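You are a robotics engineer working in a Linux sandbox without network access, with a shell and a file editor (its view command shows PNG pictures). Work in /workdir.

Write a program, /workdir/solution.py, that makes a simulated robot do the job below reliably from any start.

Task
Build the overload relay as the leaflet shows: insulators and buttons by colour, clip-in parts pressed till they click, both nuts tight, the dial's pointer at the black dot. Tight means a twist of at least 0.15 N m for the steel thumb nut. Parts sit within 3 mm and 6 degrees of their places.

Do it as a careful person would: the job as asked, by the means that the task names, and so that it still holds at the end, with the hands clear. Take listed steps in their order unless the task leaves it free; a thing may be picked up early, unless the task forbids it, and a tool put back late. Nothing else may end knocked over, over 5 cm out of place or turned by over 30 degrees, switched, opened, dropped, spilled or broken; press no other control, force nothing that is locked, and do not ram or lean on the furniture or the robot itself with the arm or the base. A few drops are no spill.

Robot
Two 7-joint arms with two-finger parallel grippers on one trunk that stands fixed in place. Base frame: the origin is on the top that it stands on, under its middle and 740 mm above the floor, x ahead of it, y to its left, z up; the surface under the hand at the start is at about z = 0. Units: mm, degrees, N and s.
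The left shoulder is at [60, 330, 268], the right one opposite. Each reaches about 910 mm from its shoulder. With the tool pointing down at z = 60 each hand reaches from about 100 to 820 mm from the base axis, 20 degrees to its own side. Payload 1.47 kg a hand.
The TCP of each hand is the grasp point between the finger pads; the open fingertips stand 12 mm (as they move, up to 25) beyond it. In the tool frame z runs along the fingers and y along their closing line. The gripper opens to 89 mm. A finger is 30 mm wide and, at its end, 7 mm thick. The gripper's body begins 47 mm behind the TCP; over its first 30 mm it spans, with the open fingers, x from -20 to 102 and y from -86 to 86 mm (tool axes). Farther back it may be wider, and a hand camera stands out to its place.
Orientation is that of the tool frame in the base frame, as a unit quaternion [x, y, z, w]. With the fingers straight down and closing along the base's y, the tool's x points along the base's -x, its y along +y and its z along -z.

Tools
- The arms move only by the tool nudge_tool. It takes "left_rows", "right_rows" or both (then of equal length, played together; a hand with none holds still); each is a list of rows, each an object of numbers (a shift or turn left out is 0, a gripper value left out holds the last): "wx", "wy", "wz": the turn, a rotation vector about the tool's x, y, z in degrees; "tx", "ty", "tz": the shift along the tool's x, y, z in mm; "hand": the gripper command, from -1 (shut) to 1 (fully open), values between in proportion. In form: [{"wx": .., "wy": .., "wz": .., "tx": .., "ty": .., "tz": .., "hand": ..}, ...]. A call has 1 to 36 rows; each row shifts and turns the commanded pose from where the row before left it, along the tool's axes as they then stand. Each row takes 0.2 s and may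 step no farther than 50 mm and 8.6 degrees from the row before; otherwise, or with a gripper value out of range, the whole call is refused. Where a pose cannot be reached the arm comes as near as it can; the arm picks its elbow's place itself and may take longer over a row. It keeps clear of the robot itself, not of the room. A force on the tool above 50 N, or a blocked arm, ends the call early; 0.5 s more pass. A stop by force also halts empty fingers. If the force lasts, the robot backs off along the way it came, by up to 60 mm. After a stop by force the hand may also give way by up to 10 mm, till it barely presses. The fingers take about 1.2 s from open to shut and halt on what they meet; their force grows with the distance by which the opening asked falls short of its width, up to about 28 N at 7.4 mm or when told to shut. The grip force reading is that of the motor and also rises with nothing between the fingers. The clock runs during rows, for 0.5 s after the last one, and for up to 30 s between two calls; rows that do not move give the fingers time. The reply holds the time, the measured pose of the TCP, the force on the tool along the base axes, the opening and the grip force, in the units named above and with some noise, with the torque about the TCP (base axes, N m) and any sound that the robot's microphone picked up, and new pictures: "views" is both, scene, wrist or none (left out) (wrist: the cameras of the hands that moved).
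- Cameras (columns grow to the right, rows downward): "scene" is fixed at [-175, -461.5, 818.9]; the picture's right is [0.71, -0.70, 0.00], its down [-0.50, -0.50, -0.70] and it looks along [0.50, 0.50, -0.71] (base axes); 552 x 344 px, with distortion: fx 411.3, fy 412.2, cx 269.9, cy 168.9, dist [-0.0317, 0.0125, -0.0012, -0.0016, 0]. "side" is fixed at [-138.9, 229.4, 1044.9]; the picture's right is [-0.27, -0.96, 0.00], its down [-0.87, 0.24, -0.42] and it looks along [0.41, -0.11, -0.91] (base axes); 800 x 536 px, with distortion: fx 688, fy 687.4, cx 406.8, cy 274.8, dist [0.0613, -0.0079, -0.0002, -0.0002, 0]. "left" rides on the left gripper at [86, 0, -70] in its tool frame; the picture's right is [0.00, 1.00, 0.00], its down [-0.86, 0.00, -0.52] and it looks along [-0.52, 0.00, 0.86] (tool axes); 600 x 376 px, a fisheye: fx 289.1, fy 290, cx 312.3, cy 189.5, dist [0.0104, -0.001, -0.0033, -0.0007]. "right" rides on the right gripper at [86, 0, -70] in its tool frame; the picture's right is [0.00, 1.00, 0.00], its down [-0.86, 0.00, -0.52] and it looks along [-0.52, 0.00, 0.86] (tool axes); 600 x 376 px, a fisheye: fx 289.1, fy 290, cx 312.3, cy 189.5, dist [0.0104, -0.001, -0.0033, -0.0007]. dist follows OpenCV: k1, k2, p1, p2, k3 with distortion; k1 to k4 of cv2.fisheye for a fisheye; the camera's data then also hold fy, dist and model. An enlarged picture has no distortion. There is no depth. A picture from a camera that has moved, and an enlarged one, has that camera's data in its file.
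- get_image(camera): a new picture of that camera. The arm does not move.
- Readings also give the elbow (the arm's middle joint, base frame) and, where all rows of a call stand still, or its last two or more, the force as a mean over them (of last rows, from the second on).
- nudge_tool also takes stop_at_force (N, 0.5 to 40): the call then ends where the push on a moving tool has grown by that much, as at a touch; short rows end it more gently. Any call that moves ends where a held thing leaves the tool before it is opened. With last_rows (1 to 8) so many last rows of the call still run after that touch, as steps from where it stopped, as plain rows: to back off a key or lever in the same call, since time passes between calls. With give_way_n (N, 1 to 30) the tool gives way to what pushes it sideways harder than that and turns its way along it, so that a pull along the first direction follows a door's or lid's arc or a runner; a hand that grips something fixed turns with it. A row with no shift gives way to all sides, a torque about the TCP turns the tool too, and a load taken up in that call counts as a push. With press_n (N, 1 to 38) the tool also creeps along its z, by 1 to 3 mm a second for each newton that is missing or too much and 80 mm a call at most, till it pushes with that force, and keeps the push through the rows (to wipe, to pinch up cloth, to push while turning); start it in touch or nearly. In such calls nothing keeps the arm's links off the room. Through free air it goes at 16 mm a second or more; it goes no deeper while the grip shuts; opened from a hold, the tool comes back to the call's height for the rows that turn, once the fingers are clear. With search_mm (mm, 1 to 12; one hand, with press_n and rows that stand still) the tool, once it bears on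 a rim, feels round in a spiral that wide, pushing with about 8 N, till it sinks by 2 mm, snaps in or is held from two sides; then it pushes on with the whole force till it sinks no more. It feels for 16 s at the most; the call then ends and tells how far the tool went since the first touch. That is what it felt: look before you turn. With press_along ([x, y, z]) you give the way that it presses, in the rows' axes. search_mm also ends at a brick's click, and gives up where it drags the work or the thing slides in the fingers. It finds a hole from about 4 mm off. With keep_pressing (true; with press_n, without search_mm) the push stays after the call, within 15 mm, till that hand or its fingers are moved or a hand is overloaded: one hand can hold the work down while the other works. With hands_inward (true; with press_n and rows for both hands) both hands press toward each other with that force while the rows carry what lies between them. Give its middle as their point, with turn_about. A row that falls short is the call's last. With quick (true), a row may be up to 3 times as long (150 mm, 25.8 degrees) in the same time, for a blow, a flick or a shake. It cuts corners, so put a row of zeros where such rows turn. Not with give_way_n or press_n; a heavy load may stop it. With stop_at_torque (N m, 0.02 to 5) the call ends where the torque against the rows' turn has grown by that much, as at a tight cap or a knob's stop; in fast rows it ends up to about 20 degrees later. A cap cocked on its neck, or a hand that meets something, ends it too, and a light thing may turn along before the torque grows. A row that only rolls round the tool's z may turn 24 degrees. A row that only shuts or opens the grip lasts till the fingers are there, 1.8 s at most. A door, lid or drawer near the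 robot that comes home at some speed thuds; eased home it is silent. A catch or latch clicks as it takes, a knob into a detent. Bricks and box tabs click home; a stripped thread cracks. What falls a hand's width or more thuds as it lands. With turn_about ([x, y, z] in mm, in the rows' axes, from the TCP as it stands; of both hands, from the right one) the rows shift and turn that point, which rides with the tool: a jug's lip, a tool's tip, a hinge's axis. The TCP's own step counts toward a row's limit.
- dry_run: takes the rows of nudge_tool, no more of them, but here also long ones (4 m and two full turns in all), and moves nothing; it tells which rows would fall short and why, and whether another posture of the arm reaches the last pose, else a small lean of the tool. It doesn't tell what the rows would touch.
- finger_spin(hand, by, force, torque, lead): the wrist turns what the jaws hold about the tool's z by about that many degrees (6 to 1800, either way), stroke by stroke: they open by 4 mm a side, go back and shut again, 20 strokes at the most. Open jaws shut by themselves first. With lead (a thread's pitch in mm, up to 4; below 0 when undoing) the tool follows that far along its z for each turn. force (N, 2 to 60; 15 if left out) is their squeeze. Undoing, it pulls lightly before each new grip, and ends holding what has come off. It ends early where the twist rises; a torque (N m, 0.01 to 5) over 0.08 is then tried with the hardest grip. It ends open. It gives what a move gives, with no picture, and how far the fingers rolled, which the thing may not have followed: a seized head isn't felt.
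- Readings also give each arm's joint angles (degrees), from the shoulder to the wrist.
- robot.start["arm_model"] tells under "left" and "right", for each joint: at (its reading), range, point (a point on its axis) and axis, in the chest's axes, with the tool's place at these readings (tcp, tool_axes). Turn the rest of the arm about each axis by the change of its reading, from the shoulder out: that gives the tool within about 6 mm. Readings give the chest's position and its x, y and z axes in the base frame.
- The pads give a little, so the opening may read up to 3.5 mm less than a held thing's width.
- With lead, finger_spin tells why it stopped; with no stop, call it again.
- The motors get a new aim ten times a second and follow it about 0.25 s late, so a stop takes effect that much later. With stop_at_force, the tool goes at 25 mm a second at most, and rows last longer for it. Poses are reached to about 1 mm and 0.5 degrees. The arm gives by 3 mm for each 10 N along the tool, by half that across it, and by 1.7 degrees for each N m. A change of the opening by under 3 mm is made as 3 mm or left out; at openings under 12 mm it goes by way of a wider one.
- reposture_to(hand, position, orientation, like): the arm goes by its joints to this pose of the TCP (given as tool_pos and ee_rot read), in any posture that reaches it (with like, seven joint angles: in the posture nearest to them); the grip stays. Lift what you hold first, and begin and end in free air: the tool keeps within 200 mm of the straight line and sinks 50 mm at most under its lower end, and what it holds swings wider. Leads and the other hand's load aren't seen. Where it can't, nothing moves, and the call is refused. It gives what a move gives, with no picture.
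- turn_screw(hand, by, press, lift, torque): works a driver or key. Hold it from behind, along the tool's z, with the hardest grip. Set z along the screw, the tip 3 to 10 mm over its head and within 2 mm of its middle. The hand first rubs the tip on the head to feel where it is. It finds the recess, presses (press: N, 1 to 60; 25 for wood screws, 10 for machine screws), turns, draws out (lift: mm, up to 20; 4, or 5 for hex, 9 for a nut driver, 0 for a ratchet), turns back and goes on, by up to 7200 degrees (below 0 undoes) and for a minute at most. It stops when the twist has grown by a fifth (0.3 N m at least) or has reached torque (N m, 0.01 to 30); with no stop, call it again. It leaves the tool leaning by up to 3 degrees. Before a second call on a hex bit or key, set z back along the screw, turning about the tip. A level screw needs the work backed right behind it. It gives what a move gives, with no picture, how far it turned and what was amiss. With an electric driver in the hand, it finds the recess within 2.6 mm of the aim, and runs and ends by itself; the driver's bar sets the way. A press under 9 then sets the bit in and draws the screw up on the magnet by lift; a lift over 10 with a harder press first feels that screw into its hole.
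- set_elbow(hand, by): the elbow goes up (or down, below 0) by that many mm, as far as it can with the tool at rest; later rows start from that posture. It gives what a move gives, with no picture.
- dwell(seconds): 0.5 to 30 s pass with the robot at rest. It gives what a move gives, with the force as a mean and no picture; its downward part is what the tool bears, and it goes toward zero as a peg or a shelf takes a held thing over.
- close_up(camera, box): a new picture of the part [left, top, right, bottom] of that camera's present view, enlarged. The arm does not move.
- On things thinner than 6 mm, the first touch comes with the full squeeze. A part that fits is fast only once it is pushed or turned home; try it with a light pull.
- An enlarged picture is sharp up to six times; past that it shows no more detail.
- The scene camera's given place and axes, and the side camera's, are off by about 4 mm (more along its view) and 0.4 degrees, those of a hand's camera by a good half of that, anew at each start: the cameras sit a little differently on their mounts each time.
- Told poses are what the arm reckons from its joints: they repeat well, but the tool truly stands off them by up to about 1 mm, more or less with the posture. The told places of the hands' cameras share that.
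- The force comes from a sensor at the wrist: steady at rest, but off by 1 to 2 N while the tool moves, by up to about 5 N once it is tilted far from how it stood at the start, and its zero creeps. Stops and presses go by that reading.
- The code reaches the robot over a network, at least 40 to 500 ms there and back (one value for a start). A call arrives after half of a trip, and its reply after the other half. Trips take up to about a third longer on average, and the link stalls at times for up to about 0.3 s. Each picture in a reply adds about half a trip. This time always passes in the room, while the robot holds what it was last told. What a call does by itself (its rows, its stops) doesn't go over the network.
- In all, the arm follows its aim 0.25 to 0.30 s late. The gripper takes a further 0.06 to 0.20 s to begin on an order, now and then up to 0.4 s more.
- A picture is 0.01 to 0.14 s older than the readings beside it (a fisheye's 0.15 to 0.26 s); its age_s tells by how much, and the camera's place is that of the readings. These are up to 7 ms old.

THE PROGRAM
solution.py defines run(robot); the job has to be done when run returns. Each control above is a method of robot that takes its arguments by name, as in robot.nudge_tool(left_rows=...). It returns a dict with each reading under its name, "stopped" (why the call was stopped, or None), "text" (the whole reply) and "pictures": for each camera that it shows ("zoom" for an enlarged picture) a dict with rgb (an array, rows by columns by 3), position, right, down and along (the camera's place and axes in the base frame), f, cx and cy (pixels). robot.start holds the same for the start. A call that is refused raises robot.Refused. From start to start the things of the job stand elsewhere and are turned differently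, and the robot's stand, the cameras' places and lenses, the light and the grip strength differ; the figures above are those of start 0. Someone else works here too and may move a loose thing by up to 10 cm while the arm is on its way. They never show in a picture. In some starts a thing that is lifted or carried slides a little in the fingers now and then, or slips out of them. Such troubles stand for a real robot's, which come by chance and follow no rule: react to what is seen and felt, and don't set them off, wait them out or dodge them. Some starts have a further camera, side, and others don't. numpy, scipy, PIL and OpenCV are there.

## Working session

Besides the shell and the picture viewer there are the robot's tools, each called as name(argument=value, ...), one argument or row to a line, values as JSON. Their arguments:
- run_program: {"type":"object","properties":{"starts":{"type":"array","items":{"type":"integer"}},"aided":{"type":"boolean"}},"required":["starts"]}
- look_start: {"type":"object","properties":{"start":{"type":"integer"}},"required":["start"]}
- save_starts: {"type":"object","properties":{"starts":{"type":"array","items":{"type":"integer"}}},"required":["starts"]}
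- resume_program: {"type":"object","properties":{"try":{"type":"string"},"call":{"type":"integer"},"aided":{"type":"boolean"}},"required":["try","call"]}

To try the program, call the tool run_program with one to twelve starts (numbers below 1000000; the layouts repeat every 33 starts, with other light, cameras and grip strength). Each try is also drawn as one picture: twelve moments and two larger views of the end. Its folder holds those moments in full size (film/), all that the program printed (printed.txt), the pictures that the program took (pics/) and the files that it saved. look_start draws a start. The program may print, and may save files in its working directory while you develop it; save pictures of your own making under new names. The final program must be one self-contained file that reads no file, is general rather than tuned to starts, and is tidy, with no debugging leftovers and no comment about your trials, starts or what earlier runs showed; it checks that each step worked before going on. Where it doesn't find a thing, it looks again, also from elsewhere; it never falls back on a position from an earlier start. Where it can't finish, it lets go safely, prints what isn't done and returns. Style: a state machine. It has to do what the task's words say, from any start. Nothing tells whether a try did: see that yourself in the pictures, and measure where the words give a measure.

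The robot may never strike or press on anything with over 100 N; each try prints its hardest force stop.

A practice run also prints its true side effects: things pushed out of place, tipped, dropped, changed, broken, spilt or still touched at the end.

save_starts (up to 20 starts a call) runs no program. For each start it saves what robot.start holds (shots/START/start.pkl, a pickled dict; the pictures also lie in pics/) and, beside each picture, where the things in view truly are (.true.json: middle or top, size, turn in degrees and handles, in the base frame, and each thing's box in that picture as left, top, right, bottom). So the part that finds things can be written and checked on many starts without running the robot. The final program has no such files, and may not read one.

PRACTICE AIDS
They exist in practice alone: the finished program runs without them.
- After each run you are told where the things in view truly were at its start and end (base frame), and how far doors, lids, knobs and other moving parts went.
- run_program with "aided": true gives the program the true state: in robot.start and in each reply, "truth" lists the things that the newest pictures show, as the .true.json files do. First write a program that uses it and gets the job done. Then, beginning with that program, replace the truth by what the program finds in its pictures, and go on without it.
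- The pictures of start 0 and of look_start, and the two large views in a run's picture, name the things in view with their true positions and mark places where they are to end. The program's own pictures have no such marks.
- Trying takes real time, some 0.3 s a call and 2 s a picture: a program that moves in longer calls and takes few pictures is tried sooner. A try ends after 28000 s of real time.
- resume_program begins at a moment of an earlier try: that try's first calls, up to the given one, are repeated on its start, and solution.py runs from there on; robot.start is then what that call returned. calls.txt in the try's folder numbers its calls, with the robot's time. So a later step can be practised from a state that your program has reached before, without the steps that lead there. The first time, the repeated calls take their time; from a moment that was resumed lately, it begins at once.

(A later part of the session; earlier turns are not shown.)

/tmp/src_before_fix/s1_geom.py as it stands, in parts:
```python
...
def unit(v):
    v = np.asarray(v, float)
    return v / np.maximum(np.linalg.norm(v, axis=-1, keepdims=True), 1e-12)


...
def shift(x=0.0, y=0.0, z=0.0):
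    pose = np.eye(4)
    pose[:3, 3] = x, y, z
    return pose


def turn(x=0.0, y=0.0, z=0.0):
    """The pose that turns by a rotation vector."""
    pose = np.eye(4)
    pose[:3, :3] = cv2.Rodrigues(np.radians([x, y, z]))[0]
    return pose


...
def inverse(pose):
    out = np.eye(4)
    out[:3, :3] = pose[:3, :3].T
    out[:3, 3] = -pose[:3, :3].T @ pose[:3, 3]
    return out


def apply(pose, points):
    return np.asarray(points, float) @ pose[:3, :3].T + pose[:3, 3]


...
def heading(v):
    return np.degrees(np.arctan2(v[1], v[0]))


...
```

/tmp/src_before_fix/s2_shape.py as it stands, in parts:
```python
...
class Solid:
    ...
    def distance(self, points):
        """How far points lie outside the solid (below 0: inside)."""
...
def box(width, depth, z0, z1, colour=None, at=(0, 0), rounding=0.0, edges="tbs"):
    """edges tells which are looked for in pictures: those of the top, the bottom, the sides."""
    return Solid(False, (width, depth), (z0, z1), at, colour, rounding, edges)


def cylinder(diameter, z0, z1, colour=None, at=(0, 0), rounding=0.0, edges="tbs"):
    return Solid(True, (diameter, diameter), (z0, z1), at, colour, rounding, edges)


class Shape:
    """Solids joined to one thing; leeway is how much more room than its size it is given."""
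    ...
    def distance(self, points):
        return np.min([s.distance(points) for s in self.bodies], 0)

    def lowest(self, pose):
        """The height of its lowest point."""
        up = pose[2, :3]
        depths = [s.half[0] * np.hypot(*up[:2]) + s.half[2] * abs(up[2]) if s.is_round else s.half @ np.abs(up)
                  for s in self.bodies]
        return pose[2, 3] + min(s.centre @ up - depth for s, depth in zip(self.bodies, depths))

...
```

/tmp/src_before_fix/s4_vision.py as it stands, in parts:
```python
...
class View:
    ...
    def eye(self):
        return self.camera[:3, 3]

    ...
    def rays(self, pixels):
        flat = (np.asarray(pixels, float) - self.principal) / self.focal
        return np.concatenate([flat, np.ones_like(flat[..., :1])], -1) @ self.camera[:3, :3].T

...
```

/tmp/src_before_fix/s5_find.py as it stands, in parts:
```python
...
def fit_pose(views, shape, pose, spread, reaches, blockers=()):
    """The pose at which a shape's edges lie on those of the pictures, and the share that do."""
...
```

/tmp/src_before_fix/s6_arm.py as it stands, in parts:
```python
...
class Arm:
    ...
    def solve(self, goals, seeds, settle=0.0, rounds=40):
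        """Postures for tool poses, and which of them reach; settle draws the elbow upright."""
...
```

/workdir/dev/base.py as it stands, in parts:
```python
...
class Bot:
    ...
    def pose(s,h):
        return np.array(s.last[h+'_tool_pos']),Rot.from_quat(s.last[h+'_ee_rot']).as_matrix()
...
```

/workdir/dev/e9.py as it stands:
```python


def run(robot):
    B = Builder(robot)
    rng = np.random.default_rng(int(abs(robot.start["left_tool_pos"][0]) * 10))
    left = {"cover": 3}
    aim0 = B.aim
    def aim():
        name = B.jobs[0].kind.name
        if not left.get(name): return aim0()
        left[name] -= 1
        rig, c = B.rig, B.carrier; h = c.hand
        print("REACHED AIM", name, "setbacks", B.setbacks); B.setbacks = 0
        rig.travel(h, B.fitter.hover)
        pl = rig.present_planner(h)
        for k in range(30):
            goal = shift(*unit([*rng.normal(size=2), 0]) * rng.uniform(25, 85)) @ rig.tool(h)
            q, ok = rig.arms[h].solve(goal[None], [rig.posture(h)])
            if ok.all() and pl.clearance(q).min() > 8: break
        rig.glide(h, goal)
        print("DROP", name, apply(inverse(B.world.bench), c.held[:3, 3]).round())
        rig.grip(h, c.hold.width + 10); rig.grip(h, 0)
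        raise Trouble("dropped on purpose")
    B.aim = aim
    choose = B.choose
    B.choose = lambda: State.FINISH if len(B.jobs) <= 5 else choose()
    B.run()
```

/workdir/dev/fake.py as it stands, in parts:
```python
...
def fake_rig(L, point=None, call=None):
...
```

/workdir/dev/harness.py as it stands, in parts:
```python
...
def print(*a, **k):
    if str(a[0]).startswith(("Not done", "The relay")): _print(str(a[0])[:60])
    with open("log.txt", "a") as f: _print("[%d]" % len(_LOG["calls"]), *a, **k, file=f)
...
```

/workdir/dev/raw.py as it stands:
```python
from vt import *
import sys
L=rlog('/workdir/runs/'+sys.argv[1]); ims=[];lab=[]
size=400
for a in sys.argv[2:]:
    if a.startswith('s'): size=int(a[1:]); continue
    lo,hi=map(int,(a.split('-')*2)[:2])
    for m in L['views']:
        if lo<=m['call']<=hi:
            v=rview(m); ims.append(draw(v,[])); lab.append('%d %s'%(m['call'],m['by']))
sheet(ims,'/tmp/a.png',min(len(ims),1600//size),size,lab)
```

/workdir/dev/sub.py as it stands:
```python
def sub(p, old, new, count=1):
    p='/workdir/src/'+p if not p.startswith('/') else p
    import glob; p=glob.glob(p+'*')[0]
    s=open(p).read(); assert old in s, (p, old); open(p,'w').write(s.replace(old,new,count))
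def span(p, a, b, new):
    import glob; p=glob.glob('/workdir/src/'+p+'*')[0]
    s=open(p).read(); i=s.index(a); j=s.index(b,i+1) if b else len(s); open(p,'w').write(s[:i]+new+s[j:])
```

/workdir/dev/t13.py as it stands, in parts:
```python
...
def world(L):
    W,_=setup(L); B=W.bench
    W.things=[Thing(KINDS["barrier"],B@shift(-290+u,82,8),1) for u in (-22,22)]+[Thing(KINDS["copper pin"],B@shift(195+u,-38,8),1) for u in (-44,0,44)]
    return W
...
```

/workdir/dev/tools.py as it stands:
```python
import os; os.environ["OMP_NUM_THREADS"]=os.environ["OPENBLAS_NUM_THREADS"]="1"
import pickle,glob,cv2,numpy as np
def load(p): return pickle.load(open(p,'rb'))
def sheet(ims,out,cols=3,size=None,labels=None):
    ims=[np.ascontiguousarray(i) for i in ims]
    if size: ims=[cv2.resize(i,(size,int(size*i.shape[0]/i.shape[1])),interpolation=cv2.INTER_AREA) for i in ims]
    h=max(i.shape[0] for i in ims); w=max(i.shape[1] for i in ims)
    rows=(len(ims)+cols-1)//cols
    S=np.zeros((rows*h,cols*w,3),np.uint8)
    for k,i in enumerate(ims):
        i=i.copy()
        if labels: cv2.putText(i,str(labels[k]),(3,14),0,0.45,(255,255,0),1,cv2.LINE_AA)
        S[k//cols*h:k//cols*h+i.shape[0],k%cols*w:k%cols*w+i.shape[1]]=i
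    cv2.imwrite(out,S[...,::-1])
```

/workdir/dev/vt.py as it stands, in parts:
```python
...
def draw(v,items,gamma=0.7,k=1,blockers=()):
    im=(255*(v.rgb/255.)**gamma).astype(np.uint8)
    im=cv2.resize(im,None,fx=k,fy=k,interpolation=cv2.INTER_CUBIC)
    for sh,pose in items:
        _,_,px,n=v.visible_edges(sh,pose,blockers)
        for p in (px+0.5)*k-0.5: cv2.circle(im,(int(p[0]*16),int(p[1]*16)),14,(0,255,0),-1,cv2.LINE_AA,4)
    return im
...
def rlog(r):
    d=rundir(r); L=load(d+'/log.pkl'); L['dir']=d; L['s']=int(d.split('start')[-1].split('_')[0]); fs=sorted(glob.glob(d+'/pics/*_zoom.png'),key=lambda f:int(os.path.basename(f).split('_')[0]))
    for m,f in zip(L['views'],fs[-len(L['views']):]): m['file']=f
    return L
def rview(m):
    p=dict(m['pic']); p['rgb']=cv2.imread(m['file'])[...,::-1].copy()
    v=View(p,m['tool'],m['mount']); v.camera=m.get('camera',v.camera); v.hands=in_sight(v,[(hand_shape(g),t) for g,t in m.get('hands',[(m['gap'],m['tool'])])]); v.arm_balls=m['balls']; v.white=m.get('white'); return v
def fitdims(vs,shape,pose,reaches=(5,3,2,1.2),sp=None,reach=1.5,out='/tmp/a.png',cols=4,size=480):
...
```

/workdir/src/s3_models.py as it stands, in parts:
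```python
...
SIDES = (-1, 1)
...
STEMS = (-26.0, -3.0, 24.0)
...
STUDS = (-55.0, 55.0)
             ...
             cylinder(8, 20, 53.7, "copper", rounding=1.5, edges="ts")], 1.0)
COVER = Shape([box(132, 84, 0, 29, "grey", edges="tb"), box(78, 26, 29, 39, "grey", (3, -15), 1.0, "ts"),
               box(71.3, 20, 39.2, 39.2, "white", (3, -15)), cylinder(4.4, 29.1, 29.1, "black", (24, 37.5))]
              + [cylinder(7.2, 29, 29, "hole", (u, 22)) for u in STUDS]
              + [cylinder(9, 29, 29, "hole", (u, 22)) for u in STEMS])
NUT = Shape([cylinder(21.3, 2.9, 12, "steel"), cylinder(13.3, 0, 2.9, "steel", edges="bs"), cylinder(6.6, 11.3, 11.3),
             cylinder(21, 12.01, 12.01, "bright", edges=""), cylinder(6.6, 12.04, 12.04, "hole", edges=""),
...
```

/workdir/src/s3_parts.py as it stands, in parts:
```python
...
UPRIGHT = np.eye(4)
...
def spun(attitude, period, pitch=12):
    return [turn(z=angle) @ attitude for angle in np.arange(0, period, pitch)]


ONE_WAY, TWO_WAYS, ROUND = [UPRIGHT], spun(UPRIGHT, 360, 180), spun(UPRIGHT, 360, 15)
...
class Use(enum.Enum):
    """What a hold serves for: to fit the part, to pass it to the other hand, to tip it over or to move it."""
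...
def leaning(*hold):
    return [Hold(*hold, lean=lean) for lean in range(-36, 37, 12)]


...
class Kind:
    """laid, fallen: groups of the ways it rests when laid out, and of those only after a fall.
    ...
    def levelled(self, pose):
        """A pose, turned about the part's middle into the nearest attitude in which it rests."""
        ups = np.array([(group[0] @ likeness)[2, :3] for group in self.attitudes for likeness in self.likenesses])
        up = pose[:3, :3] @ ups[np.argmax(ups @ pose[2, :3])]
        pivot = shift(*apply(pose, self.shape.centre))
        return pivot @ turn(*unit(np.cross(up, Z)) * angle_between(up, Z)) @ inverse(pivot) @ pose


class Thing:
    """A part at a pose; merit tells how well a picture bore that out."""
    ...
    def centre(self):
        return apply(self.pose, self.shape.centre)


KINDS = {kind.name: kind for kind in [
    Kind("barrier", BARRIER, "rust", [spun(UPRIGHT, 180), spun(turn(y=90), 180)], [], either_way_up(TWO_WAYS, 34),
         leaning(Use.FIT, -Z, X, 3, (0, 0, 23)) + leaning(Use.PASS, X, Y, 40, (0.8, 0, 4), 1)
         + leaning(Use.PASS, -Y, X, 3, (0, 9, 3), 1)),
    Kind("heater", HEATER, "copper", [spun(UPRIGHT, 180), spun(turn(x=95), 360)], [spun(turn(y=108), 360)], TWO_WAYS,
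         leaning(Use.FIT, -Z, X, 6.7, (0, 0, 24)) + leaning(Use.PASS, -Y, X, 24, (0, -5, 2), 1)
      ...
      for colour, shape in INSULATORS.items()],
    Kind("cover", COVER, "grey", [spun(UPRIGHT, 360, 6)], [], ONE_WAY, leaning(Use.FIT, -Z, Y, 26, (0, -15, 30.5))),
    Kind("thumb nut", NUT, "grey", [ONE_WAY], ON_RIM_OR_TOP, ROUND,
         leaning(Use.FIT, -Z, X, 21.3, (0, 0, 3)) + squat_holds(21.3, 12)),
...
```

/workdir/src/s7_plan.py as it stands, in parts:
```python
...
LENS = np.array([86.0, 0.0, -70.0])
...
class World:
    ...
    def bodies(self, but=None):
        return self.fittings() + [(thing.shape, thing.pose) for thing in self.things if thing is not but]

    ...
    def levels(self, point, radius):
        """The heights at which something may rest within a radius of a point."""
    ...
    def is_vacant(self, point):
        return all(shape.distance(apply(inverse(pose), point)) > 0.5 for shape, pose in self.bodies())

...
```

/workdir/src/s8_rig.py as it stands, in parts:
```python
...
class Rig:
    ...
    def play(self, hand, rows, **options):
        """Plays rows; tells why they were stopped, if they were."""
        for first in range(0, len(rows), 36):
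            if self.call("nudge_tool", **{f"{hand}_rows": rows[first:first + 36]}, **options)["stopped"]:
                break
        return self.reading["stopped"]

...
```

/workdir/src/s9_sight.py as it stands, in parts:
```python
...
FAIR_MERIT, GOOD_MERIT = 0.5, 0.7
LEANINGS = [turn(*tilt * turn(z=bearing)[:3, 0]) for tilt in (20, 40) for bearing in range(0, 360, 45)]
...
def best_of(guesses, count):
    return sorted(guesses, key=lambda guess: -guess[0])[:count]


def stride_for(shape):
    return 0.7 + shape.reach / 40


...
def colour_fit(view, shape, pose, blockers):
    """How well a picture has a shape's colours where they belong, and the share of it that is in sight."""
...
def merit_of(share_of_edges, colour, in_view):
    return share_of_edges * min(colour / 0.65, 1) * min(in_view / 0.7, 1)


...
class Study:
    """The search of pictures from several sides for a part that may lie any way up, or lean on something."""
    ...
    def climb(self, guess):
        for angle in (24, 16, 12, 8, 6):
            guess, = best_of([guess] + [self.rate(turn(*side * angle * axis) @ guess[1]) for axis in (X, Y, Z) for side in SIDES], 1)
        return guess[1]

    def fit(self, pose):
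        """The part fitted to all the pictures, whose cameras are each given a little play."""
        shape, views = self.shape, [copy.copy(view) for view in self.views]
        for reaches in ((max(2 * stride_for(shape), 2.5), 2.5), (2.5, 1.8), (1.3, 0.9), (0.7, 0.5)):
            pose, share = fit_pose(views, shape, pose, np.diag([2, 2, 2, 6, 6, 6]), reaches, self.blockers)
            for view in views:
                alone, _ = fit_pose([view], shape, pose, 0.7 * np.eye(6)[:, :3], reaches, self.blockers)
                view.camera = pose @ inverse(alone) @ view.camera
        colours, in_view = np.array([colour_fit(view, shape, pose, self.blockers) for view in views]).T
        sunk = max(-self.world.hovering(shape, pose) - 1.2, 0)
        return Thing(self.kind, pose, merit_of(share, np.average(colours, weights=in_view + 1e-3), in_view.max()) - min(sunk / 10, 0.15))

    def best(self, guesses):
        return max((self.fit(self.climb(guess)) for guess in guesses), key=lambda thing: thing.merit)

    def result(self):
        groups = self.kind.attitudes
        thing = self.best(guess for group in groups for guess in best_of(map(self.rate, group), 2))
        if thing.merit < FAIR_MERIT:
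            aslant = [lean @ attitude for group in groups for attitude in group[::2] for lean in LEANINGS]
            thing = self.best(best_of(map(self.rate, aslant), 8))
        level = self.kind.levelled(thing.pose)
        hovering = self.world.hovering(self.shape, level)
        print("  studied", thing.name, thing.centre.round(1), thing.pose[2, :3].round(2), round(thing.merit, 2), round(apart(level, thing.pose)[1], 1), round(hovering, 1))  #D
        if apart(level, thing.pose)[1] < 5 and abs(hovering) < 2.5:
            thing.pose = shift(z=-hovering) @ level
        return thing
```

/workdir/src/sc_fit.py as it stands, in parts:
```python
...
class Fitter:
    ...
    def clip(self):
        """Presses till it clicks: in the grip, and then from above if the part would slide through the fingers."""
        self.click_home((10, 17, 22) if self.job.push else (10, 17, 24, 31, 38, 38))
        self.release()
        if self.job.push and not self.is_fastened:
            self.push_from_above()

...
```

```bash
cd /workdir; for s in 142 133 139 141; do echo == $s; awk '/CHECKPOINT 13/{p=1} p' runs/044_start$s/log.txt | grep -v "fixture\|text:\|CHECKPOINT\|in hand\|room\| gap 2[56]" | cut -c1-130 | head -42; done
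```

```text
== 142
[820] pick cover right FIT 26 0.0 40 [ 39.  15.   0. 116.  -0.  49. -68.]
[828]   seen 0.88 [0.88 0.98 0.96] [0.81 0.09]
[831]   seen 0.88 [0.88 0.98 0.97] [0.33 0.04]
[836] REACHED AIM cover setbacks 0
[839] DROP cover [ 63.   5. 100.]
[841] AIM: dropped on purpose
[864]   studied cover [317.4  86.5  49.4] [-0.52 -0.04  0.85] 0.68 31.3 21.3
[864] pick cover left FIT 26 0.0 40 [ 59.  11.   1. 118. -16.  79. -28.]
[868]   seen 0.86 [0.86 0.97 0.96] [1.04 0.15]
[871]   seen 0.88 [0.88 0.94 0.98] [0.22 0.08]
[876] REACHED AIM cover setbacks 1
[878] DROP cover [ 44. -16. 101.]
[880] AIM: dropped on purpose
[900]   studied cover [271.4  98.3  50.2] [-0.46  0.03  0.89] 0.69 27.5 22.0
[900] pick cover left FIT 26 0.0 40 [ 65.  -1.   2. 133. -16.  72. -24.]
[904]   seen 0.87 [0.87 0.97 0.96] [0.58 0.23]
[907]   seen 0.88 [0.88 0.98 0.98] [0.42 0.06]
[912] REACHED AIM cover setbacks 1
[915] DROP cover [ 84.  13. 100.]
[917] AIM: dropped on purpose
[936]   studied cover [315.4  88.8  49.9] [-0.38  0.    0.93] 0.73 22.2 21.7
[936] pick cover left FIT 26 0.0 40 [ 54.   3.   1. 126. -11.  71. -23.]
[940]   seen 0.87 [0.87 0.97 0.96] [0.37 0.15]
[943]   seen 0.87 [0.87 0.97 0.97] [0.31 0.02]
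[970]   seated 1 0.83 [ 0.08 -0.07 -0.17] [-0.  -0.1 -0.1]
[974] Not done: thumb nut, thumb nut, red button, blue button, dial
[974] real 1718 s, cpu 224 s, calls 974, pictures 274
== 133
[731] pick cover right FIT 26 0.0 40 [-11.  -1.   0. 137.  -0.  44. -77.]
[739]   seen 0.89 [0.89 1.   0.96] [0.42 0.22]
[742]   seen 0.88 [0.88 0.99 0.97] [0.33 0.07]
[747] REACHED AIM cover setbacks 0
[751] DROP cover [ 22.  37. 100.]
[753] AIM: dropped on purpose
[760]   seated 45 0.4 [-3.48  0.48  0.08] [-0.5 -3.7 -0.1]
[760] CHECK: the cover does not sit in its place
[766] found trip bar [378.9 -81.9  10.6] [-0. -0.  1.] 0.59
[783]   studied cover [368.7 -87.5  44. ] [-0.04 -0.48  0.88] 0.26 28.7 17.7
[792]   studied cover [370.4 -88.5  45.6] [-0.04 -0.59  0.81] 0.58 35.9 19.3
[801]   studied cover [347.8 -88.7  53.4] [0.04 0.2  0.98] 0.17 11.7 27.2
[810]   studied cover [346.2 -99.5  57. ] [-0.   -0.88  0.47] 0.15 62.0 30.7
[816] doubted cover [370. -88.  46.] 0.68 True True
[829]   studied cover [368.5 -85.5  49.5] [ 0.01 -0.6   0.8 ] 0.32 36.8 23.2
[841]   studied cover [365.7 -88.   50.3] [ 0.04 -0.64  0.76] 0.26 40.1 24.1
[845] found trip bar [378.2 -84.7  10.6] [-0.  0.  1.] 0.58
[851] doubted trip bar [379. -82.  11.] 0.59 False False
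[903]   studied cover [371.1 -90.2  49. ] [-0.04 -0.6   0.8 ] 0.85 36.6 22.8
[903] pick cover right FIT 26 0.0 40 [ 25.  24.  -1. 100.  16.  89. 108.]
[907]   seen 0.87 [0.87 0.99 0.93] [2.48 0.32]
[910]   seen 0.88 [0.88 0.99 0.95] [0.3 0.1]
[915] REACHED AIM cover setbacks 2
[917] DROP cover [ 50. -11.  99.]
[919] AIM: dropped on purpose
[926] found cover [ 119.9 -129.1   17.1] [-0.02 -0.01  1.  ] 0.54
[929] doubted trip bar [378. -85.  11.] 0.58 False True
[945]   studied cover [ 123.9 -127.1   25.5] [-0.  0.  1.] 0.5 0.2 9.3
[952] found thumb nut [ 189.6 -473.9    2.7] [ 0.   -0.02  1.  ] 0.68
[953] found dial [ 289.2 -458.2    2.8] [0. 0. 1.] 0.81
[954] doubted thumb nut [ 190. -475.    3.] 0.79 True False
[954] doubted dial [ 290. -458.    3.] 0.83 False False
[954] pick cover left FIT 26 0.0 40 [ 84.   5.   0. 128.  -0.  47. -14.]
[960]   seen 0.39 [0.26 0.57 0.94] [0.67 0.07]
[960] PICK: the cover is not where it was
[978]   studied cover [ 123.2 -126.8   26.1] [-0. -0.  1.] 0.49 0.1 9.9
[989]   studied thumb nut [ 102.7 -113.6   11.6] [-0.59  0.62 -0.52] 0.19 31.3 4.3
[1000]   studied thumb nut [  81.1 -137.6   21.8] [-0.48  0.8  -0.37] 0.42 21.8 14.5
[1011]   studied thumb nut [  84.4 -125.9   24.6] [-0.41  0.85 -0.32] 0.21 19.4 17.3
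[1020]   studied thumb nut [  98.  -116.3   14.8] [0.31 0.87 0.39] 0.29 23.1 7.5
[1032]   studied thumb nut [ 109.3 -188.4   27.6] [-0.31  0.84 -0.45] 0.24 27.1 20.3
[1046]   studied cover [ 123.5 -127.2   26.2] [ 0. -0.  1.] 0.54 0.1 9.9
== 139
[711] pick cover right FIT 26 0.0 40 [  5.   4.   0. 132.  -0.  44.  44.]
[717]   seen 0.85 [0.85 1.   0.96] [0.64 0.22]
[720]   seen 0.86 [0.86 1.   0.98] [0.13 0.02]
[725] REACHED AIM cover setbacks 0
[728] DROP cover [ 43.  31. 100.]
[730] AIM: dropped on purpose
[737]   seated 45 0.46 [-0.61  1.28  0.69] [-6.2  0.4 -0. ]
[737] CHECK: the cover does not sit in its place
[767]   studied cover [ 369.  -102.3   38.2] [-0.41  0.    0.91] 0.71 24.4 26.0
[767] pick cover left FIT 26 0.0 40 [ 66.  33.   1.  87. -18.  79. -39.]
[771]   seen 0.88 [0.88 0.89 0.96] [0.34 0.22]
[774]   seen 0.85 [0.85 0.88 0.97] [0.15 0.04]
[779] REACHED AIM cover setbacks 2
[781] DROP cover [ 33. -29. 100.]
[783] AIM: dropped on purpose
[807]   studied cover [302.6 -96.   55.7] [-0.47  0.32  0.82] 0.19 34.6 43.5
[819]   studied cover [298.9 -59.3  43.7] [-0.53 -0.    0.85] 0.66 31.7 21.5
[819] pick cover left FIT 26 0.0 40 [ 71.  31.   1.  90. -16.  87. -25.]
[826]   seen 0.84 [0.84 0.99 0.96] [1.78 0.13]
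[829]   seen 0.84 [0.84 0.99 0.97] [0.2  0.06]
[834] REACHED AIM cover setbacks 1
[837] DROP cover [-45.   3. 100.]
[839] AIM: dropped on purpose
[846]   seated 45 0.36 [ 4.17  4.76 -1.52] [ 1.3 -0.9 -0.6]
[846] CHECK: the cover does not sit in its place
[875]   studied cover [330.3  89.   43.2] [0.46 0.07 0.88] 0.37 27.8 21.1
[886]   studied cover [330.6  90.8  45.9] [0.47 0.07 0.88] 0.67 28.2 23.7
[886] pick cover right FIT 26 0.0 40 [ 70.  32.   1.  88. -18.  83. -25.]
[890]   seen 0.88 [0.88 0.99 0.96] [2.24 0.31]
[893]   seen 0.87 [0.87 0.99 0.98] [0.28 0.05]
[921]   seated 45 0.66 [ 0.33  0.51 -0.04] [-0.  -0.1  0. ]
[925] Not done: thumb nut, thumb nut, red button, blue button, dial
[925] real 1761 s, cpu 285 s, calls 925, pictures 313
== 141
[742] pick cover right FIT 26 0.0 40 [ 75. -16.   0. 153.  -0.  43.  62.]
[750]   seen 0.82 [0.82 0.98 0.96] [0.32 0.06]
[753]   seen 0.81 [0.81 0.99 0.98] [0.16 0.1 ]
[758] REACHED AIM cover setbacks 0
[760] DROP cover [-42.  -4. 100.]
[762] AIM: dropped on purpose
[771] found trip bar [223.8 134.   -1.6] [0.   0.03 1.  ] 0.53
[785]   studied cover [250.8 136.1  36.9] [0.01 0.62 0.78] 0.68 38.4 12.9
[785] pick cover left FIT 26 0.0 40 [  88.  -37.    5.  175.  -43.   57. -142.]
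[789]   seen 0.79 [0.25 0.72 0.94] [0.2  0.06]
[792]   seen 0.82 [0.82 0.91 0.94] [0.14 0.04]
[797] REACHED AIM cover setbacks 1
[800] DROP cover [49. 77. 99.]
[802] AIM: dropped on purpose
[824]   studied cover [489.8 -13.7  23.9] [ 0.   -0.04  1.  ] 0.53 2.3 9.9
[833]   studied cover [402.3  27.6  58.8] [-0.06  0.79  0.61] 0.15 52.6 34.8
[842]   studied cover [490.6 -13.2  25.4] [ 0.   -0.04  1.  ] 0.17 2.4 11.4
[850] doubted cover [490. -14.  24.] 0.63 True True
[862]   studied cover [490.4 -13.   25. ] [ 0. -0.  1.] 0.42 0.1 11.0
[874]   studied cover [490.2 -13.4  23.4] [ 0.   -0.04  1.  ] 0.51 2.4 9.4
[883]   studied cover [485.1  -6.2  30.7] [-0.   -0.04  1.  ] 0.24 2.5 16.7
[883] pick cover right FIT 26 0.0 40 [ 36.  19.   0. 110.  -2.  49. -57.]
[887]   seen 0.43 [0.16 0.93 0.88] [1.04 0.51]
[887] PICK: the cover is not where it was
[906]   studied cover [489.7 -13.6  23.9] [ 0.   -0.04  1.  ] 0.54 2.4 9.9
[915]   studied cover [407.9  34.3  57.7] [0.   0.71 0.7 ] 0.18 45.5 33.7
[924]   studied cover [400.5  22.2  62.2] [-0.03 -0.76  0.65] 0.19 49.3 38.2
[933]   studied cover [491.1 -13.3  25.9] [0.   0.04 1.  ] 0.18 2.1 11.9
[938] found dial [ 519.8 -260.4    0.6] [-0. -0.  1.] 0.79
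[938] doubted dial [ 520. -258.    1.] 0.88 False False
[938] doubted cover [490. -14.  24.] 0.64 True True
[947]   studied cover [489.9 -13.6  23.7] [ 0.   -0.04  1.  ] 0.53 2.4 9.7
[947] pick cover right FIT 26 0.0 40 [ 36.  19.   0. 110.  -2.  49. 123.]
[951]   seen 0.41 [0.28 0.93 0.88] [0.65 0.51]
[951] PICK: the cover is not where it was
[973]   studied cover [489.5 -13.   24.2] [ 0.   -0.04  1.  ] 0.54 2.4 10.1
[985]   studied cover [409.5  -1.6  61.1] [-0.08  0.73  0.68] 0.2 47.4 37.1
[997]   studied cover [490.9 -13.6  26.4] [-0.    0.03  1.  ] 0.21 1.9 12.4
[1009]   studied cover [411.2   7.7  63.1] [-0.14 -0.63  0.76] 0.14 40.3 39.1
[1014] found dial [ 519.6 -260.2    0.6] [-0. -0.  1.] 0.8
[1014] doubted dial [ 520. -260.    1.] 0.79 False False
[1014] doubted cover [489. -13.  24.] 0.64 True True
```

```bash
cd /workdir && tail -n1 runs/044_start133/log.txt runs/044_start141/log.txt; cd dev; python raw.py 044_start141 s400 818 821 824 2>&1 | tail -3; python - <<'EOF'
from vt import *
for s in (133,139,141,142):
    L=rlog('/workdir/runs/044_start%d'%s)
    print(s,[m['call'] for m in L['views'] if m['by']=='study'][:36])
EOF
```

```text
==> runs/044_start133/log.txt <==
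[2389] real 5644 s, cpu 2323 s, calls 2389, pictures 712

==> runs/044_start141/log.txt <==
[2312] real 5698 s, cpu 2434 s, calls 2312, pictures 805
133 [562, 566, 569, 777, 780, 783, 786, 789, 792, 795, 798, 801, 804, 807, 810, 823, 826, 829, 835, 838, 841, 897, 900, 903, 937, 942, 945, 970, 975, 978, 981, 986, 989, 992, 997, 1000]
139 [584, 587, 590, 761, 764, 767, 801, 804, 807, 813, 816, 819, 869, 872, 875, 880, 883, 886]
141 [674, 677, 680, 779, 782, 785, 818, 821, 824, 827, 830, 833, 836, 839, 842, 856, 859, 862, 868, 871, 874, 877, 880, 883, 900, 903, 906, 909, 912, 915, 918, 921, 924, 927, 930, 933]
142 [440, 443, 446, 746, 749, 752, 858, 861, 864, 894, 897, 900, 930, 933, 936]
```

View /tmp/a.png

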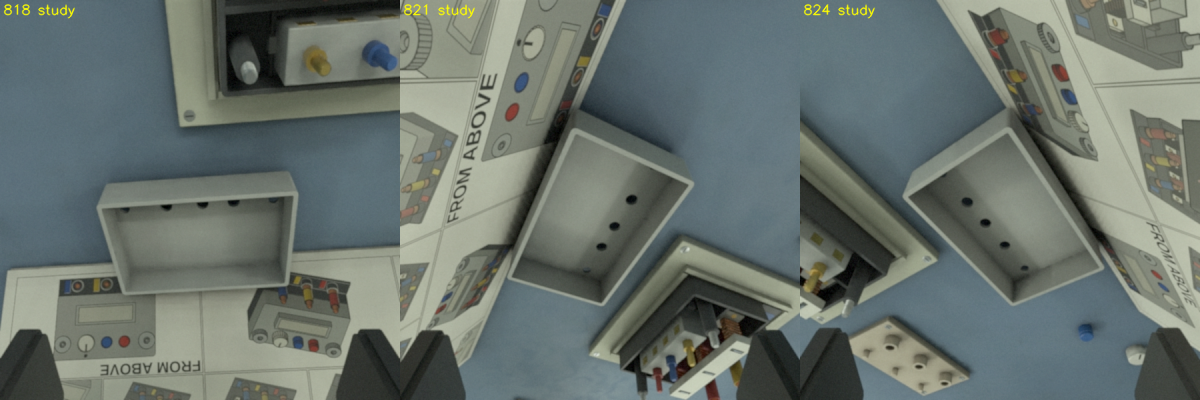

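```bash
cd /workdir && cp -r src /tmp/src_042 && mkdir -p backup && cp -r src backup/src_044 && PYTHONPATH=dev python - <<'EOF'
from sub import *
span('s3_m','COVER = Shape(','NUT = Shape(','''COVER = Shape([box(132, 84, 26, 29, "grey", edges="t"), box(78, 26, 29, 39, "grey", (3, -15), 1.0, "ts"),
               box(71.3, 20, 39.2, 39.2, "white", (3, -15)), cylinder(4.4, 29.1, 29.1, "black", (24, 37.5))]
              + [box(132, 3, 0, 28, "grey", (0, 40.5 * side), edges="b") for side in SIDES]
              + [box(3, 84, 0, 28, "grey", (64.5 * side, 0), edges="b") for side in SIDES]
              + [cylinder(7.2 if u in STUDS else 9, z, z, "hole", (u, 22), edges=face)
                 for u in STUDS + STEMS for z, face in ((29, "t"), (26, "b"))])
''')
EOF
cat > dev/t42.py <<'EOF'
from fake import *
import time
def case(run,calls):
    L=rlog('/workdir/runs/'+run); c=calls[0]
    while L['calls'][c-1][0]=='close_up': c-=1
    rig,scout=fake_rig(L,max(p for p in L['points'] if p<=c),c); W=rig.world
    W.things=[t for t in W.things if t.name!='cover']
    views=[rview(m) for m in L['views'] if m['call'] in calls]
    return rig,W,views
if __name__=='__main__':
  k=KINDS['cover']; ims=[]
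  for run,calls,place in (('044_start141',(818,821,824),(490,-13,10)),('044_start133',(937,942,945),(124,-127,10))):
    rig,W,views=case(run,calls)
    S=Study(views,W,k,np.array(place,float))
    g=best_of(map(S.rate,spun(turn(x=180),360,6)),3)
    ths=[S.fit(S.climb(q)) for q in g]
    for th in ths: print(th.merit,th.centre.round(1),th.pose[2,:3].round(2),heading(th.pose[:,0]))
    th=max(ths,key=lambda t:t.merit)
    fitdims(views,k.shape,th.pose,(1.2,0.8),np.diag([1,1,1,1,1,1.]),out=None)
    ims+=[draw(v,[(k.shape,th.pose)]) for v in views]
  sheet(ims,'/tmp/a.png',3,450)
EOF
cd dev && python t42.py
```

```text
0.89766103 [490.1 -13.5  13.3] [-0.   -0.04 -1.  ] -85.71882007454697
0.5970351211004078 [490.1 -13.6  13.3] [ 0.    0.04 -1.  ] 94.27657408755796
0.8970098 [490.1 -13.5  13.2] [-0.   -0.04 -1.  ] -85.71941283142087
agree 0.74326277
0 box grey size [132.29  84.22] z [26.   29.02] at [-0.01 -0.28] n 282 good 0.72
4 box grey size [131.61   3.18] z [ 0.04 28.  ] at [ -0.01 -40.5 ] n 342 good 0.77
5 box grey size [131.38   3.31] z [-0.04 28.  ] at [-0.04 40.53] n 408 good 0.96
6 box grey size [ 3.18 84.13] z [ 0.51 28.  ] at [-64.41   0.21] n 262 good 0.77
7 box grey size [ 3.21 83.52] z [-0.11 28.  ] at [64.45 -0.09] n 262 good 0.94
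9 cyl hole size [6.64] z [26.   25.56] at [-54.86  21.88] n 23 good 0.53
11 cyl hole size [6.25] z [26.   25.79] at [54.79 21.81] n 22 good 0.91
13 cyl hole size [7.99] z [26.   25.15] at [-26.59  21.33] n 37 good 0.73
15 cyl hole size [7.71] z [26.   25.74] at [-3.34 21.74] n 37 good 0.73
17 cyl hole size [7.7] z [26.   26.19] at [23.67 21.6 ] n 37 good 0.70
0.83620626 [ 124.  -127.2   15.2] [-0. -0. -1.] -97.91417127802187
0.5327920303550289 [ 124.  -127.2   15.2] [ 0.  0. -1.] 82.08404286120178
0.8349763 [ 124.  -127.1   15.2] [-0. -0. -1.] -97.91436565861808
agree 0.80868405
0 box grey size [131.77  84.  ] z [26.   29.43] at [ 0.05 -0.02] n 282 good 0.94
4 box grey size [131.54   3.65] z [ 0.65 28.  ] at [  0.08 -40.61] n 274 good 0.94
5 box grey size [131.66   3.26] z [ 0.01 28.  ] at [ 0.   40.45] n 406 good 0.81
6 box grey size [ 3.25 83.56] z [ 0.11 28.  ] at [-64.4    0.12] n 260 good 0.94
7 box grey size [ 3.25 83.33] z [ 0.04 28.  ] at [64.41 -0.07] n 218 good 0.94
9 cyl hole size [6.55] z [26.   26.26] at [-54.92  22.09] n 26 good 0.81
11 cyl hole size [6.65] z [26.   26.04] at [54.91 22.04] n 33 good 0.88
13 cyl hole size [7.95] z [26.   26.45] at [-25.93  22.09] n 42 good 1.00
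15 cyl hole size [7.99] z [26.   26.34] at [-2.96 22.05] n 42 good 1.00
17 cyl hole size [8.03] z [26.   26.29] at [23.97 22.1 ] n 42 good 0.98
```

View /tmp/a.png

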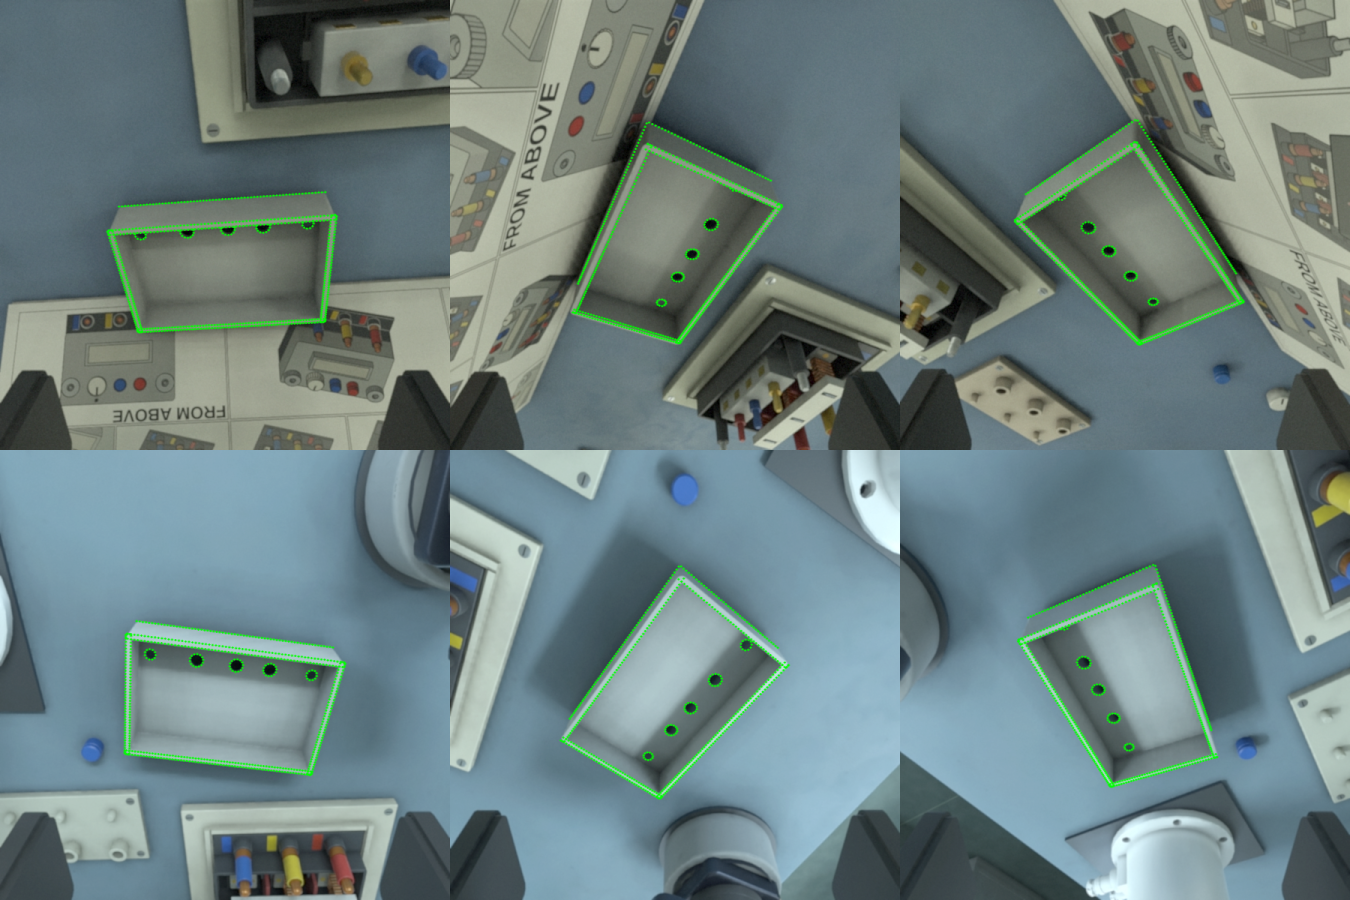

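```bash
cd /workdir && PYTHONPATH=dev python - <<'EOF'
from sub import *
sub('s3_m','''              + [cylinder(7.2 if u in STUDS else 9, z, z, "hole", (u, 22), edges=face)
                 for u in STUDS + STEMS for z, face in ((29, "t"), (26, "b"))])''','''              + [cylinder(7.2 if u in STUDS else 9, 29, 29, "hole", (u, 22)) for u in STUDS + STEMS]
              + [cylinder(6.6 if u in STUDS else 8, 26, 26, "hole", (u, 22), edges="b") for u in STUDS + STEMS])''')
sub('s3_p','''    Kind("cover", COVER, "grey", [spun(UPRIGHT, 360, 6)], [], ONE_WAY, leaning(Use.FIT, -Z, Y, 26, (0, -15, 30.5))),
''','''    Kind("cover", COVER, "grey", [spun(UPRIGHT, 360, 6)], [spun(turn(x=angle), 360, 6) for angle in (90, 180, 270)], ONE_WAY,
         leaning(Use.FIT, -Z, Y, 26, (0, -15, 30.5))
         + [hold for side in SIDES for hold in leaning(Use.PASS, Z, Y, 3, (0, 40.5 * side, 16), 1)
            + leaning(Use.PASS, -side * Y, Z, 29, (0, 33 * side, 14.5), 1)]),
''')
sub('s7','''        return all(shape.distance(apply(inverse(pose), point)) > 0.5 for shape, pose in self.bodies())''',
'''        spots = [(shape, apply(inverse(pose), point)) for shape, pose in self.bodies()]
        return all(shape.distance(spot) > 0.5 and np.linalg.norm(spot - shape.centre) > 5 for shape, spot in spots)''')
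sub('s9','''        for angle in (24, 16, 12, 8, 6):
''','''        for angle in (24, 16, 12, 8, 6, 4, 4):
''')
sub('s9','''        return max((self.fit(self.climb(guess)) for guess in guesses), key=lambda thing: thing.merit)
''','''        rough = max((self.fit(self.climb(guess)) for guess in guesses), key=lambda thing: thing.merit)
        return self.fit(rough.pose)
''')
sub('s9','''        thing = self.best(guess for group in groups for guess in best_of(map(self.rate, group), 2))
''','''        thing = self.best(guess for group in groups for half in np.array_split(group, 2) for guess in best_of(map(self.rate, half), 2))
''')
EOF
cat > dev/t43.py <<'EOF'
from t42 import *
def place_of(views):
    A=0;b=0
    for v in views:
        d=unit(v.rays(v.size/2)); P=np.eye(3)-np.outer(d,d); A=A+P; b=b+P@v.eye
    p=np.linalg.solve(A,b); return p
k=KINDS['cover']
for s,ends in ((133,(783,792,801,810,829,841,903,945)),(139,(767,807,819,875,886)),(141,(785,824,833,842)),(142,(864,900,936))):
    L=rlog('/workdir/runs/044_start%d'%s); cs=[m['call'] for m in L['views'] if m['by']=='study']
    for e in ends:
        i=cs.index(e); rig,W,views=case('044_start%d'%s,cs[i-2:i+1]); t=time.time()
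        T=views[0].tool; place=apply(T@inverse(shift(z=-200-k.shape.reach)@turn(y=24)@shift(*-LENS)),np.zeros(3))
        print(s,e,place.round(),end=' ')
        th=Study(views,W,k,place).result(); print('      ',round(time.time()-t))
EOF
cd dev && python t43.py | paste - - | cut -c1-150
```

```text
Still running in the background as job /tmp/bash_jobs.1000/a97e9f0a6c9d (pid 12397).
```

```bash
cat /tmp/bash_jobs.1000/a97e9f0a6c9d/stdout; tail -5 /tmp/bash_jobs.1000/a97e9f0a6c9d/stderr
```

```text
133 783 [ 382. -110.    7.]   studied cover [370.6 -88.2  46.9] [-0.04 -0.6   0.8 ] 0.7 36.6 20.6	       27
133 792 [378. -88.   7.]   studied cover [ 339.2 -100.1   64.8] [0.09 0.78 0.62] 0.21 38.9 16.2	       65
133 801 [392. -79.   6.]   studied cover [337.3 -96.6  64.8] [0.14 0.87 0.47] 0.23 29.1 16.2	       65
133 810 [393. -51.   7.]   studied cover [340.1 -86.5  56.9] [-0.04 -0.84  0.54] 0.23 32.5 8.3	       64
133 829 [378. -65.   7.]   studied cover [370.5 -88.   46. ] [-0.04 -0.6   0.8 ] 0.62 36.9 19.8	       25
133 841 [ 354. -146.    7.]   studied cover [338.3 -88.8  63. ] [0.17 0.86 0.48] 0.21 30.7 14.4	       75
133 903 [ 398. -120.    7.]   studied cover [337.5 -80.6  64.4] [0.   0.96 0.3 ] 0.24 17.2 15.8	       80
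133 945 [ 120. -129.   17.]   studied cover [ 124.  -127.2   15.1] [-0. -0. -1.] 0.88 0.1 -0.9	       29
139 767 [ 362. -121.    4.]   studied cover [ 369.  -102.3   38.2] [-0.41  0.    0.91] 0.7 24.4 26.0	       28
139 807 [ 328. -146.    3.]   studied cover [318.  -92.1  61.2] [-0.3   0.89  0.36] 0.22 27.6 26.6	       71
139 819 [274. -94.   2.]   studied cover [298.4 -59.9  44.1] [-0.53 -0.    0.85] 0.65 31.7 21.9	       27
139 875 [310. 112.   3.]   studied cover [296.1  49.9  40.5] [0.04 0.93 0.37] 0.16 22.0 -4.1	       72
139 886 [330. 117.   3.]   studied cover [330.2  89.8  44.1] [0.47 0.07 0.88] 0.66 28.1 22.0	       26
141 785 [246. 144.   5.]   studied cover [251.1 135.8  36.7] [0.01 0.62 0.78] 0.68 38.4 12.7	       26
141 824 [481. -14.   5.]   studied cover [490.  -13.5  13.3] [-0.   -0.04 -1.  ] 0.93 2.3 -0.6	       27
141 833 [460.  15.   4.]   studied cover [490.2 -13.6  13.2] [ 0.   -0.04 -1.  ] 0.94 2.3 -0.6	       27
141 842 [475. -28.   4.]   studied cover [490.5 -13.5  13.5] [-0.   -0.04 -1.  ] 0.94 2.4 -0.3	       26
142 864 [302.  67.   9.]   studied cover [317.9  87.   48.8] [-0.52 -0.04  0.85] 0.67 31.3 20.7	       26
142 900 [248.  79.   9.]   studied cover [271.8  98.2  50. ] [-0.46  0.03  0.89] 0.69 27.5 21.9	       30
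142 936 [300.  65.   8.]   studied cover [315.7  93.6  48.9] [-0.38 -0.02  0.93] 0.33 22.3 20.8	       83
```

```bash
cd /workdir && PYTHONPATH=dev python - <<'EOF'
from sub import *
span('s9','    def fit(self, pose):','        level = self.kind.levelled(thing.pose)','''    def fit(self, pose):
        """The part fitted to all the pictures, whose cameras are each given a little play."""
        shape, views, stride = self.shape, [copy.copy(view) for view in self.views], stride_for(self.shape)
        spread = np.diag([2 * stride] * 3 + [6] * 3)
        pose, _ = fit_pose(views, shape, pose, spread, stride * np.array([2.5, 2.5, 2, 1.5]), self.blockers)
        for reaches in ((2.5, 1.8), (1.3, 0.9), (0.7, 0.5)):
            pose, share = fit_pose(views, shape, pose, spread, reaches, self.blockers)
            for view in views:
                alone, _ = fit_pose([view], shape, pose, 0.7 * np.eye(6)[:, :3], reaches, self.blockers)
                view.camera = pose @ inverse(alone) @ view.camera
        colours, in_view = np.array([colour_fit(view, shape, pose, self.blockers) for view in views]).T
        merit = merit_of(share, np.average(colours, weights=in_view + 1e-3), in_view.max())
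        sunk = self.world.levels(apply(pose, shape.centre), shape.reach).min() - shape.lowest(pose)
        return Thing(self.kind, pose, merit - np.clip((sunk - 1.2) / 10, 0, 0.15))

    def best(self, groups):
        guesses = [guess for group in groups for half in np.array_split(group, 2) for guess in best_of(map(self.rate, half), 2)]
        return max((self.fit(self.climb(guess)) for guess in guesses), key=lambda thing: thing.merit)

    def result(self):
        thing = self.best(self.kind.attitudes)
        if thing.merit < FAIR_MERIT:
            thing = self.best([lean @ attitude for attitude in group[::2] for lean in LEANINGS] for group in self.kind.attitudes)
''')
EOF
cd dev; sed -i 's/^for s,ends in .*/import sys\nfor s,ends in (((133,(783,792,801,810,829,841,903)),),((139,(767,807,819,875,886)),(141,(785,833)),(142,(864,900,936))))[int(sys.argv[1])]:/' t43.py; (OMP_NUM_THREADS=1 timeout 560 python t43.py 0 | paste - - | cut -c1-150 > /tmp/o0) & OMP_NUM_THREADS=1 timeout 560 python t43.py 1 | paste - - | cut -c1-150; wait; cat /tmp/o0
```

```text
139 767 [ 362. -121.    4.]   studied cover [ 369.  -102.3   38.2] [-0.41  0.    0.91] 0.7 24.4 26.0	       29
139 807 [ 328. -146.    3.]   studied cover [289.5 -87.1  58.1] [ 0.45  0.72 -0.52] 0.27 43.7 23.6	       93
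139 819 [274. -94.   2.]   studied cover [298.4 -59.9  44.1] [-0.53 -0.    0.85] 0.8 31.7 21.9	       30
139 875 [310. 112.   3.]   studied cover [331.5  90.3  43.4] [0.47 0.07 0.88] 0.61 28.1 21.2	       28
139 886 [330. 117.   3.]   studied cover [330.2  89.8  44.1] [0.47 0.07 0.88] 0.81 28.1 22.0	       29
141 785 [246. 144.   5.]   studied cover [251.1 135.8  36.7] [0.01 0.62 0.78] 0.83 38.4 12.7	       29
141 833 [460.  15.   4.]   studied cover [490.1 -12.9  13.3] [ 0.   -0.04 -1.  ] 0.94 2.3 -0.6	       29
142 864 [302.  67.   9.]   studied cover [317.9  87.   48.8] [-0.52 -0.04  0.85] 0.7 31.3 20.7	       30
142 900 [248.  79.   9.]   studied cover [271.8  98.2  50. ] [-0.46  0.03  0.89] 0.84 27.5 21.9	       30
142 936 [300.  65.   8.]   studied cover [315.5  88.   49. ] [-0.38  0.    0.93] 0.8 22.2 20.9	       30
133 783 [ 382. -110.    7.]   studied cover [370.7 -87.7  46.8] [-0.04 -0.59  0.8 ] 0.84 36.5 20.6	       31
133 792 [378. -88.   7.]   studied cover [370.3 -88.7  48.3] [-0.04 -0.6   0.8 ] 0.8 36.6 22.0	       30
133 801 [392. -79.   6.]   studied cover [371.4 -89.3  47.4] [-0.04 -0.6   0.8 ] 0.86 36.6 21.2	       31
133 810 [393. -51.   7.]   studied cover [ 333.9 -100.1   57.1] [-0.04 -0.94  0.33] 0.32 19.5 8.5	       90
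133 829 [378. -65.   7.]   studied cover [370.5 -88.   46. ] [-0.04 -0.6   0.8 ] 0.77 36.8 19.8	       29
133 841 [ 354. -146.    7.]   studied cover [340.1 -85.2  60.6] [-0.03 -0.88  0.48] 0.3 28.7 11.9	       91
133 903 [ 398. -120.    7.]   studied cover [365.1 -87.2  39.3] [-0.04  0.59 -0.8 ] 0.57 36.5 13.2	       30
```

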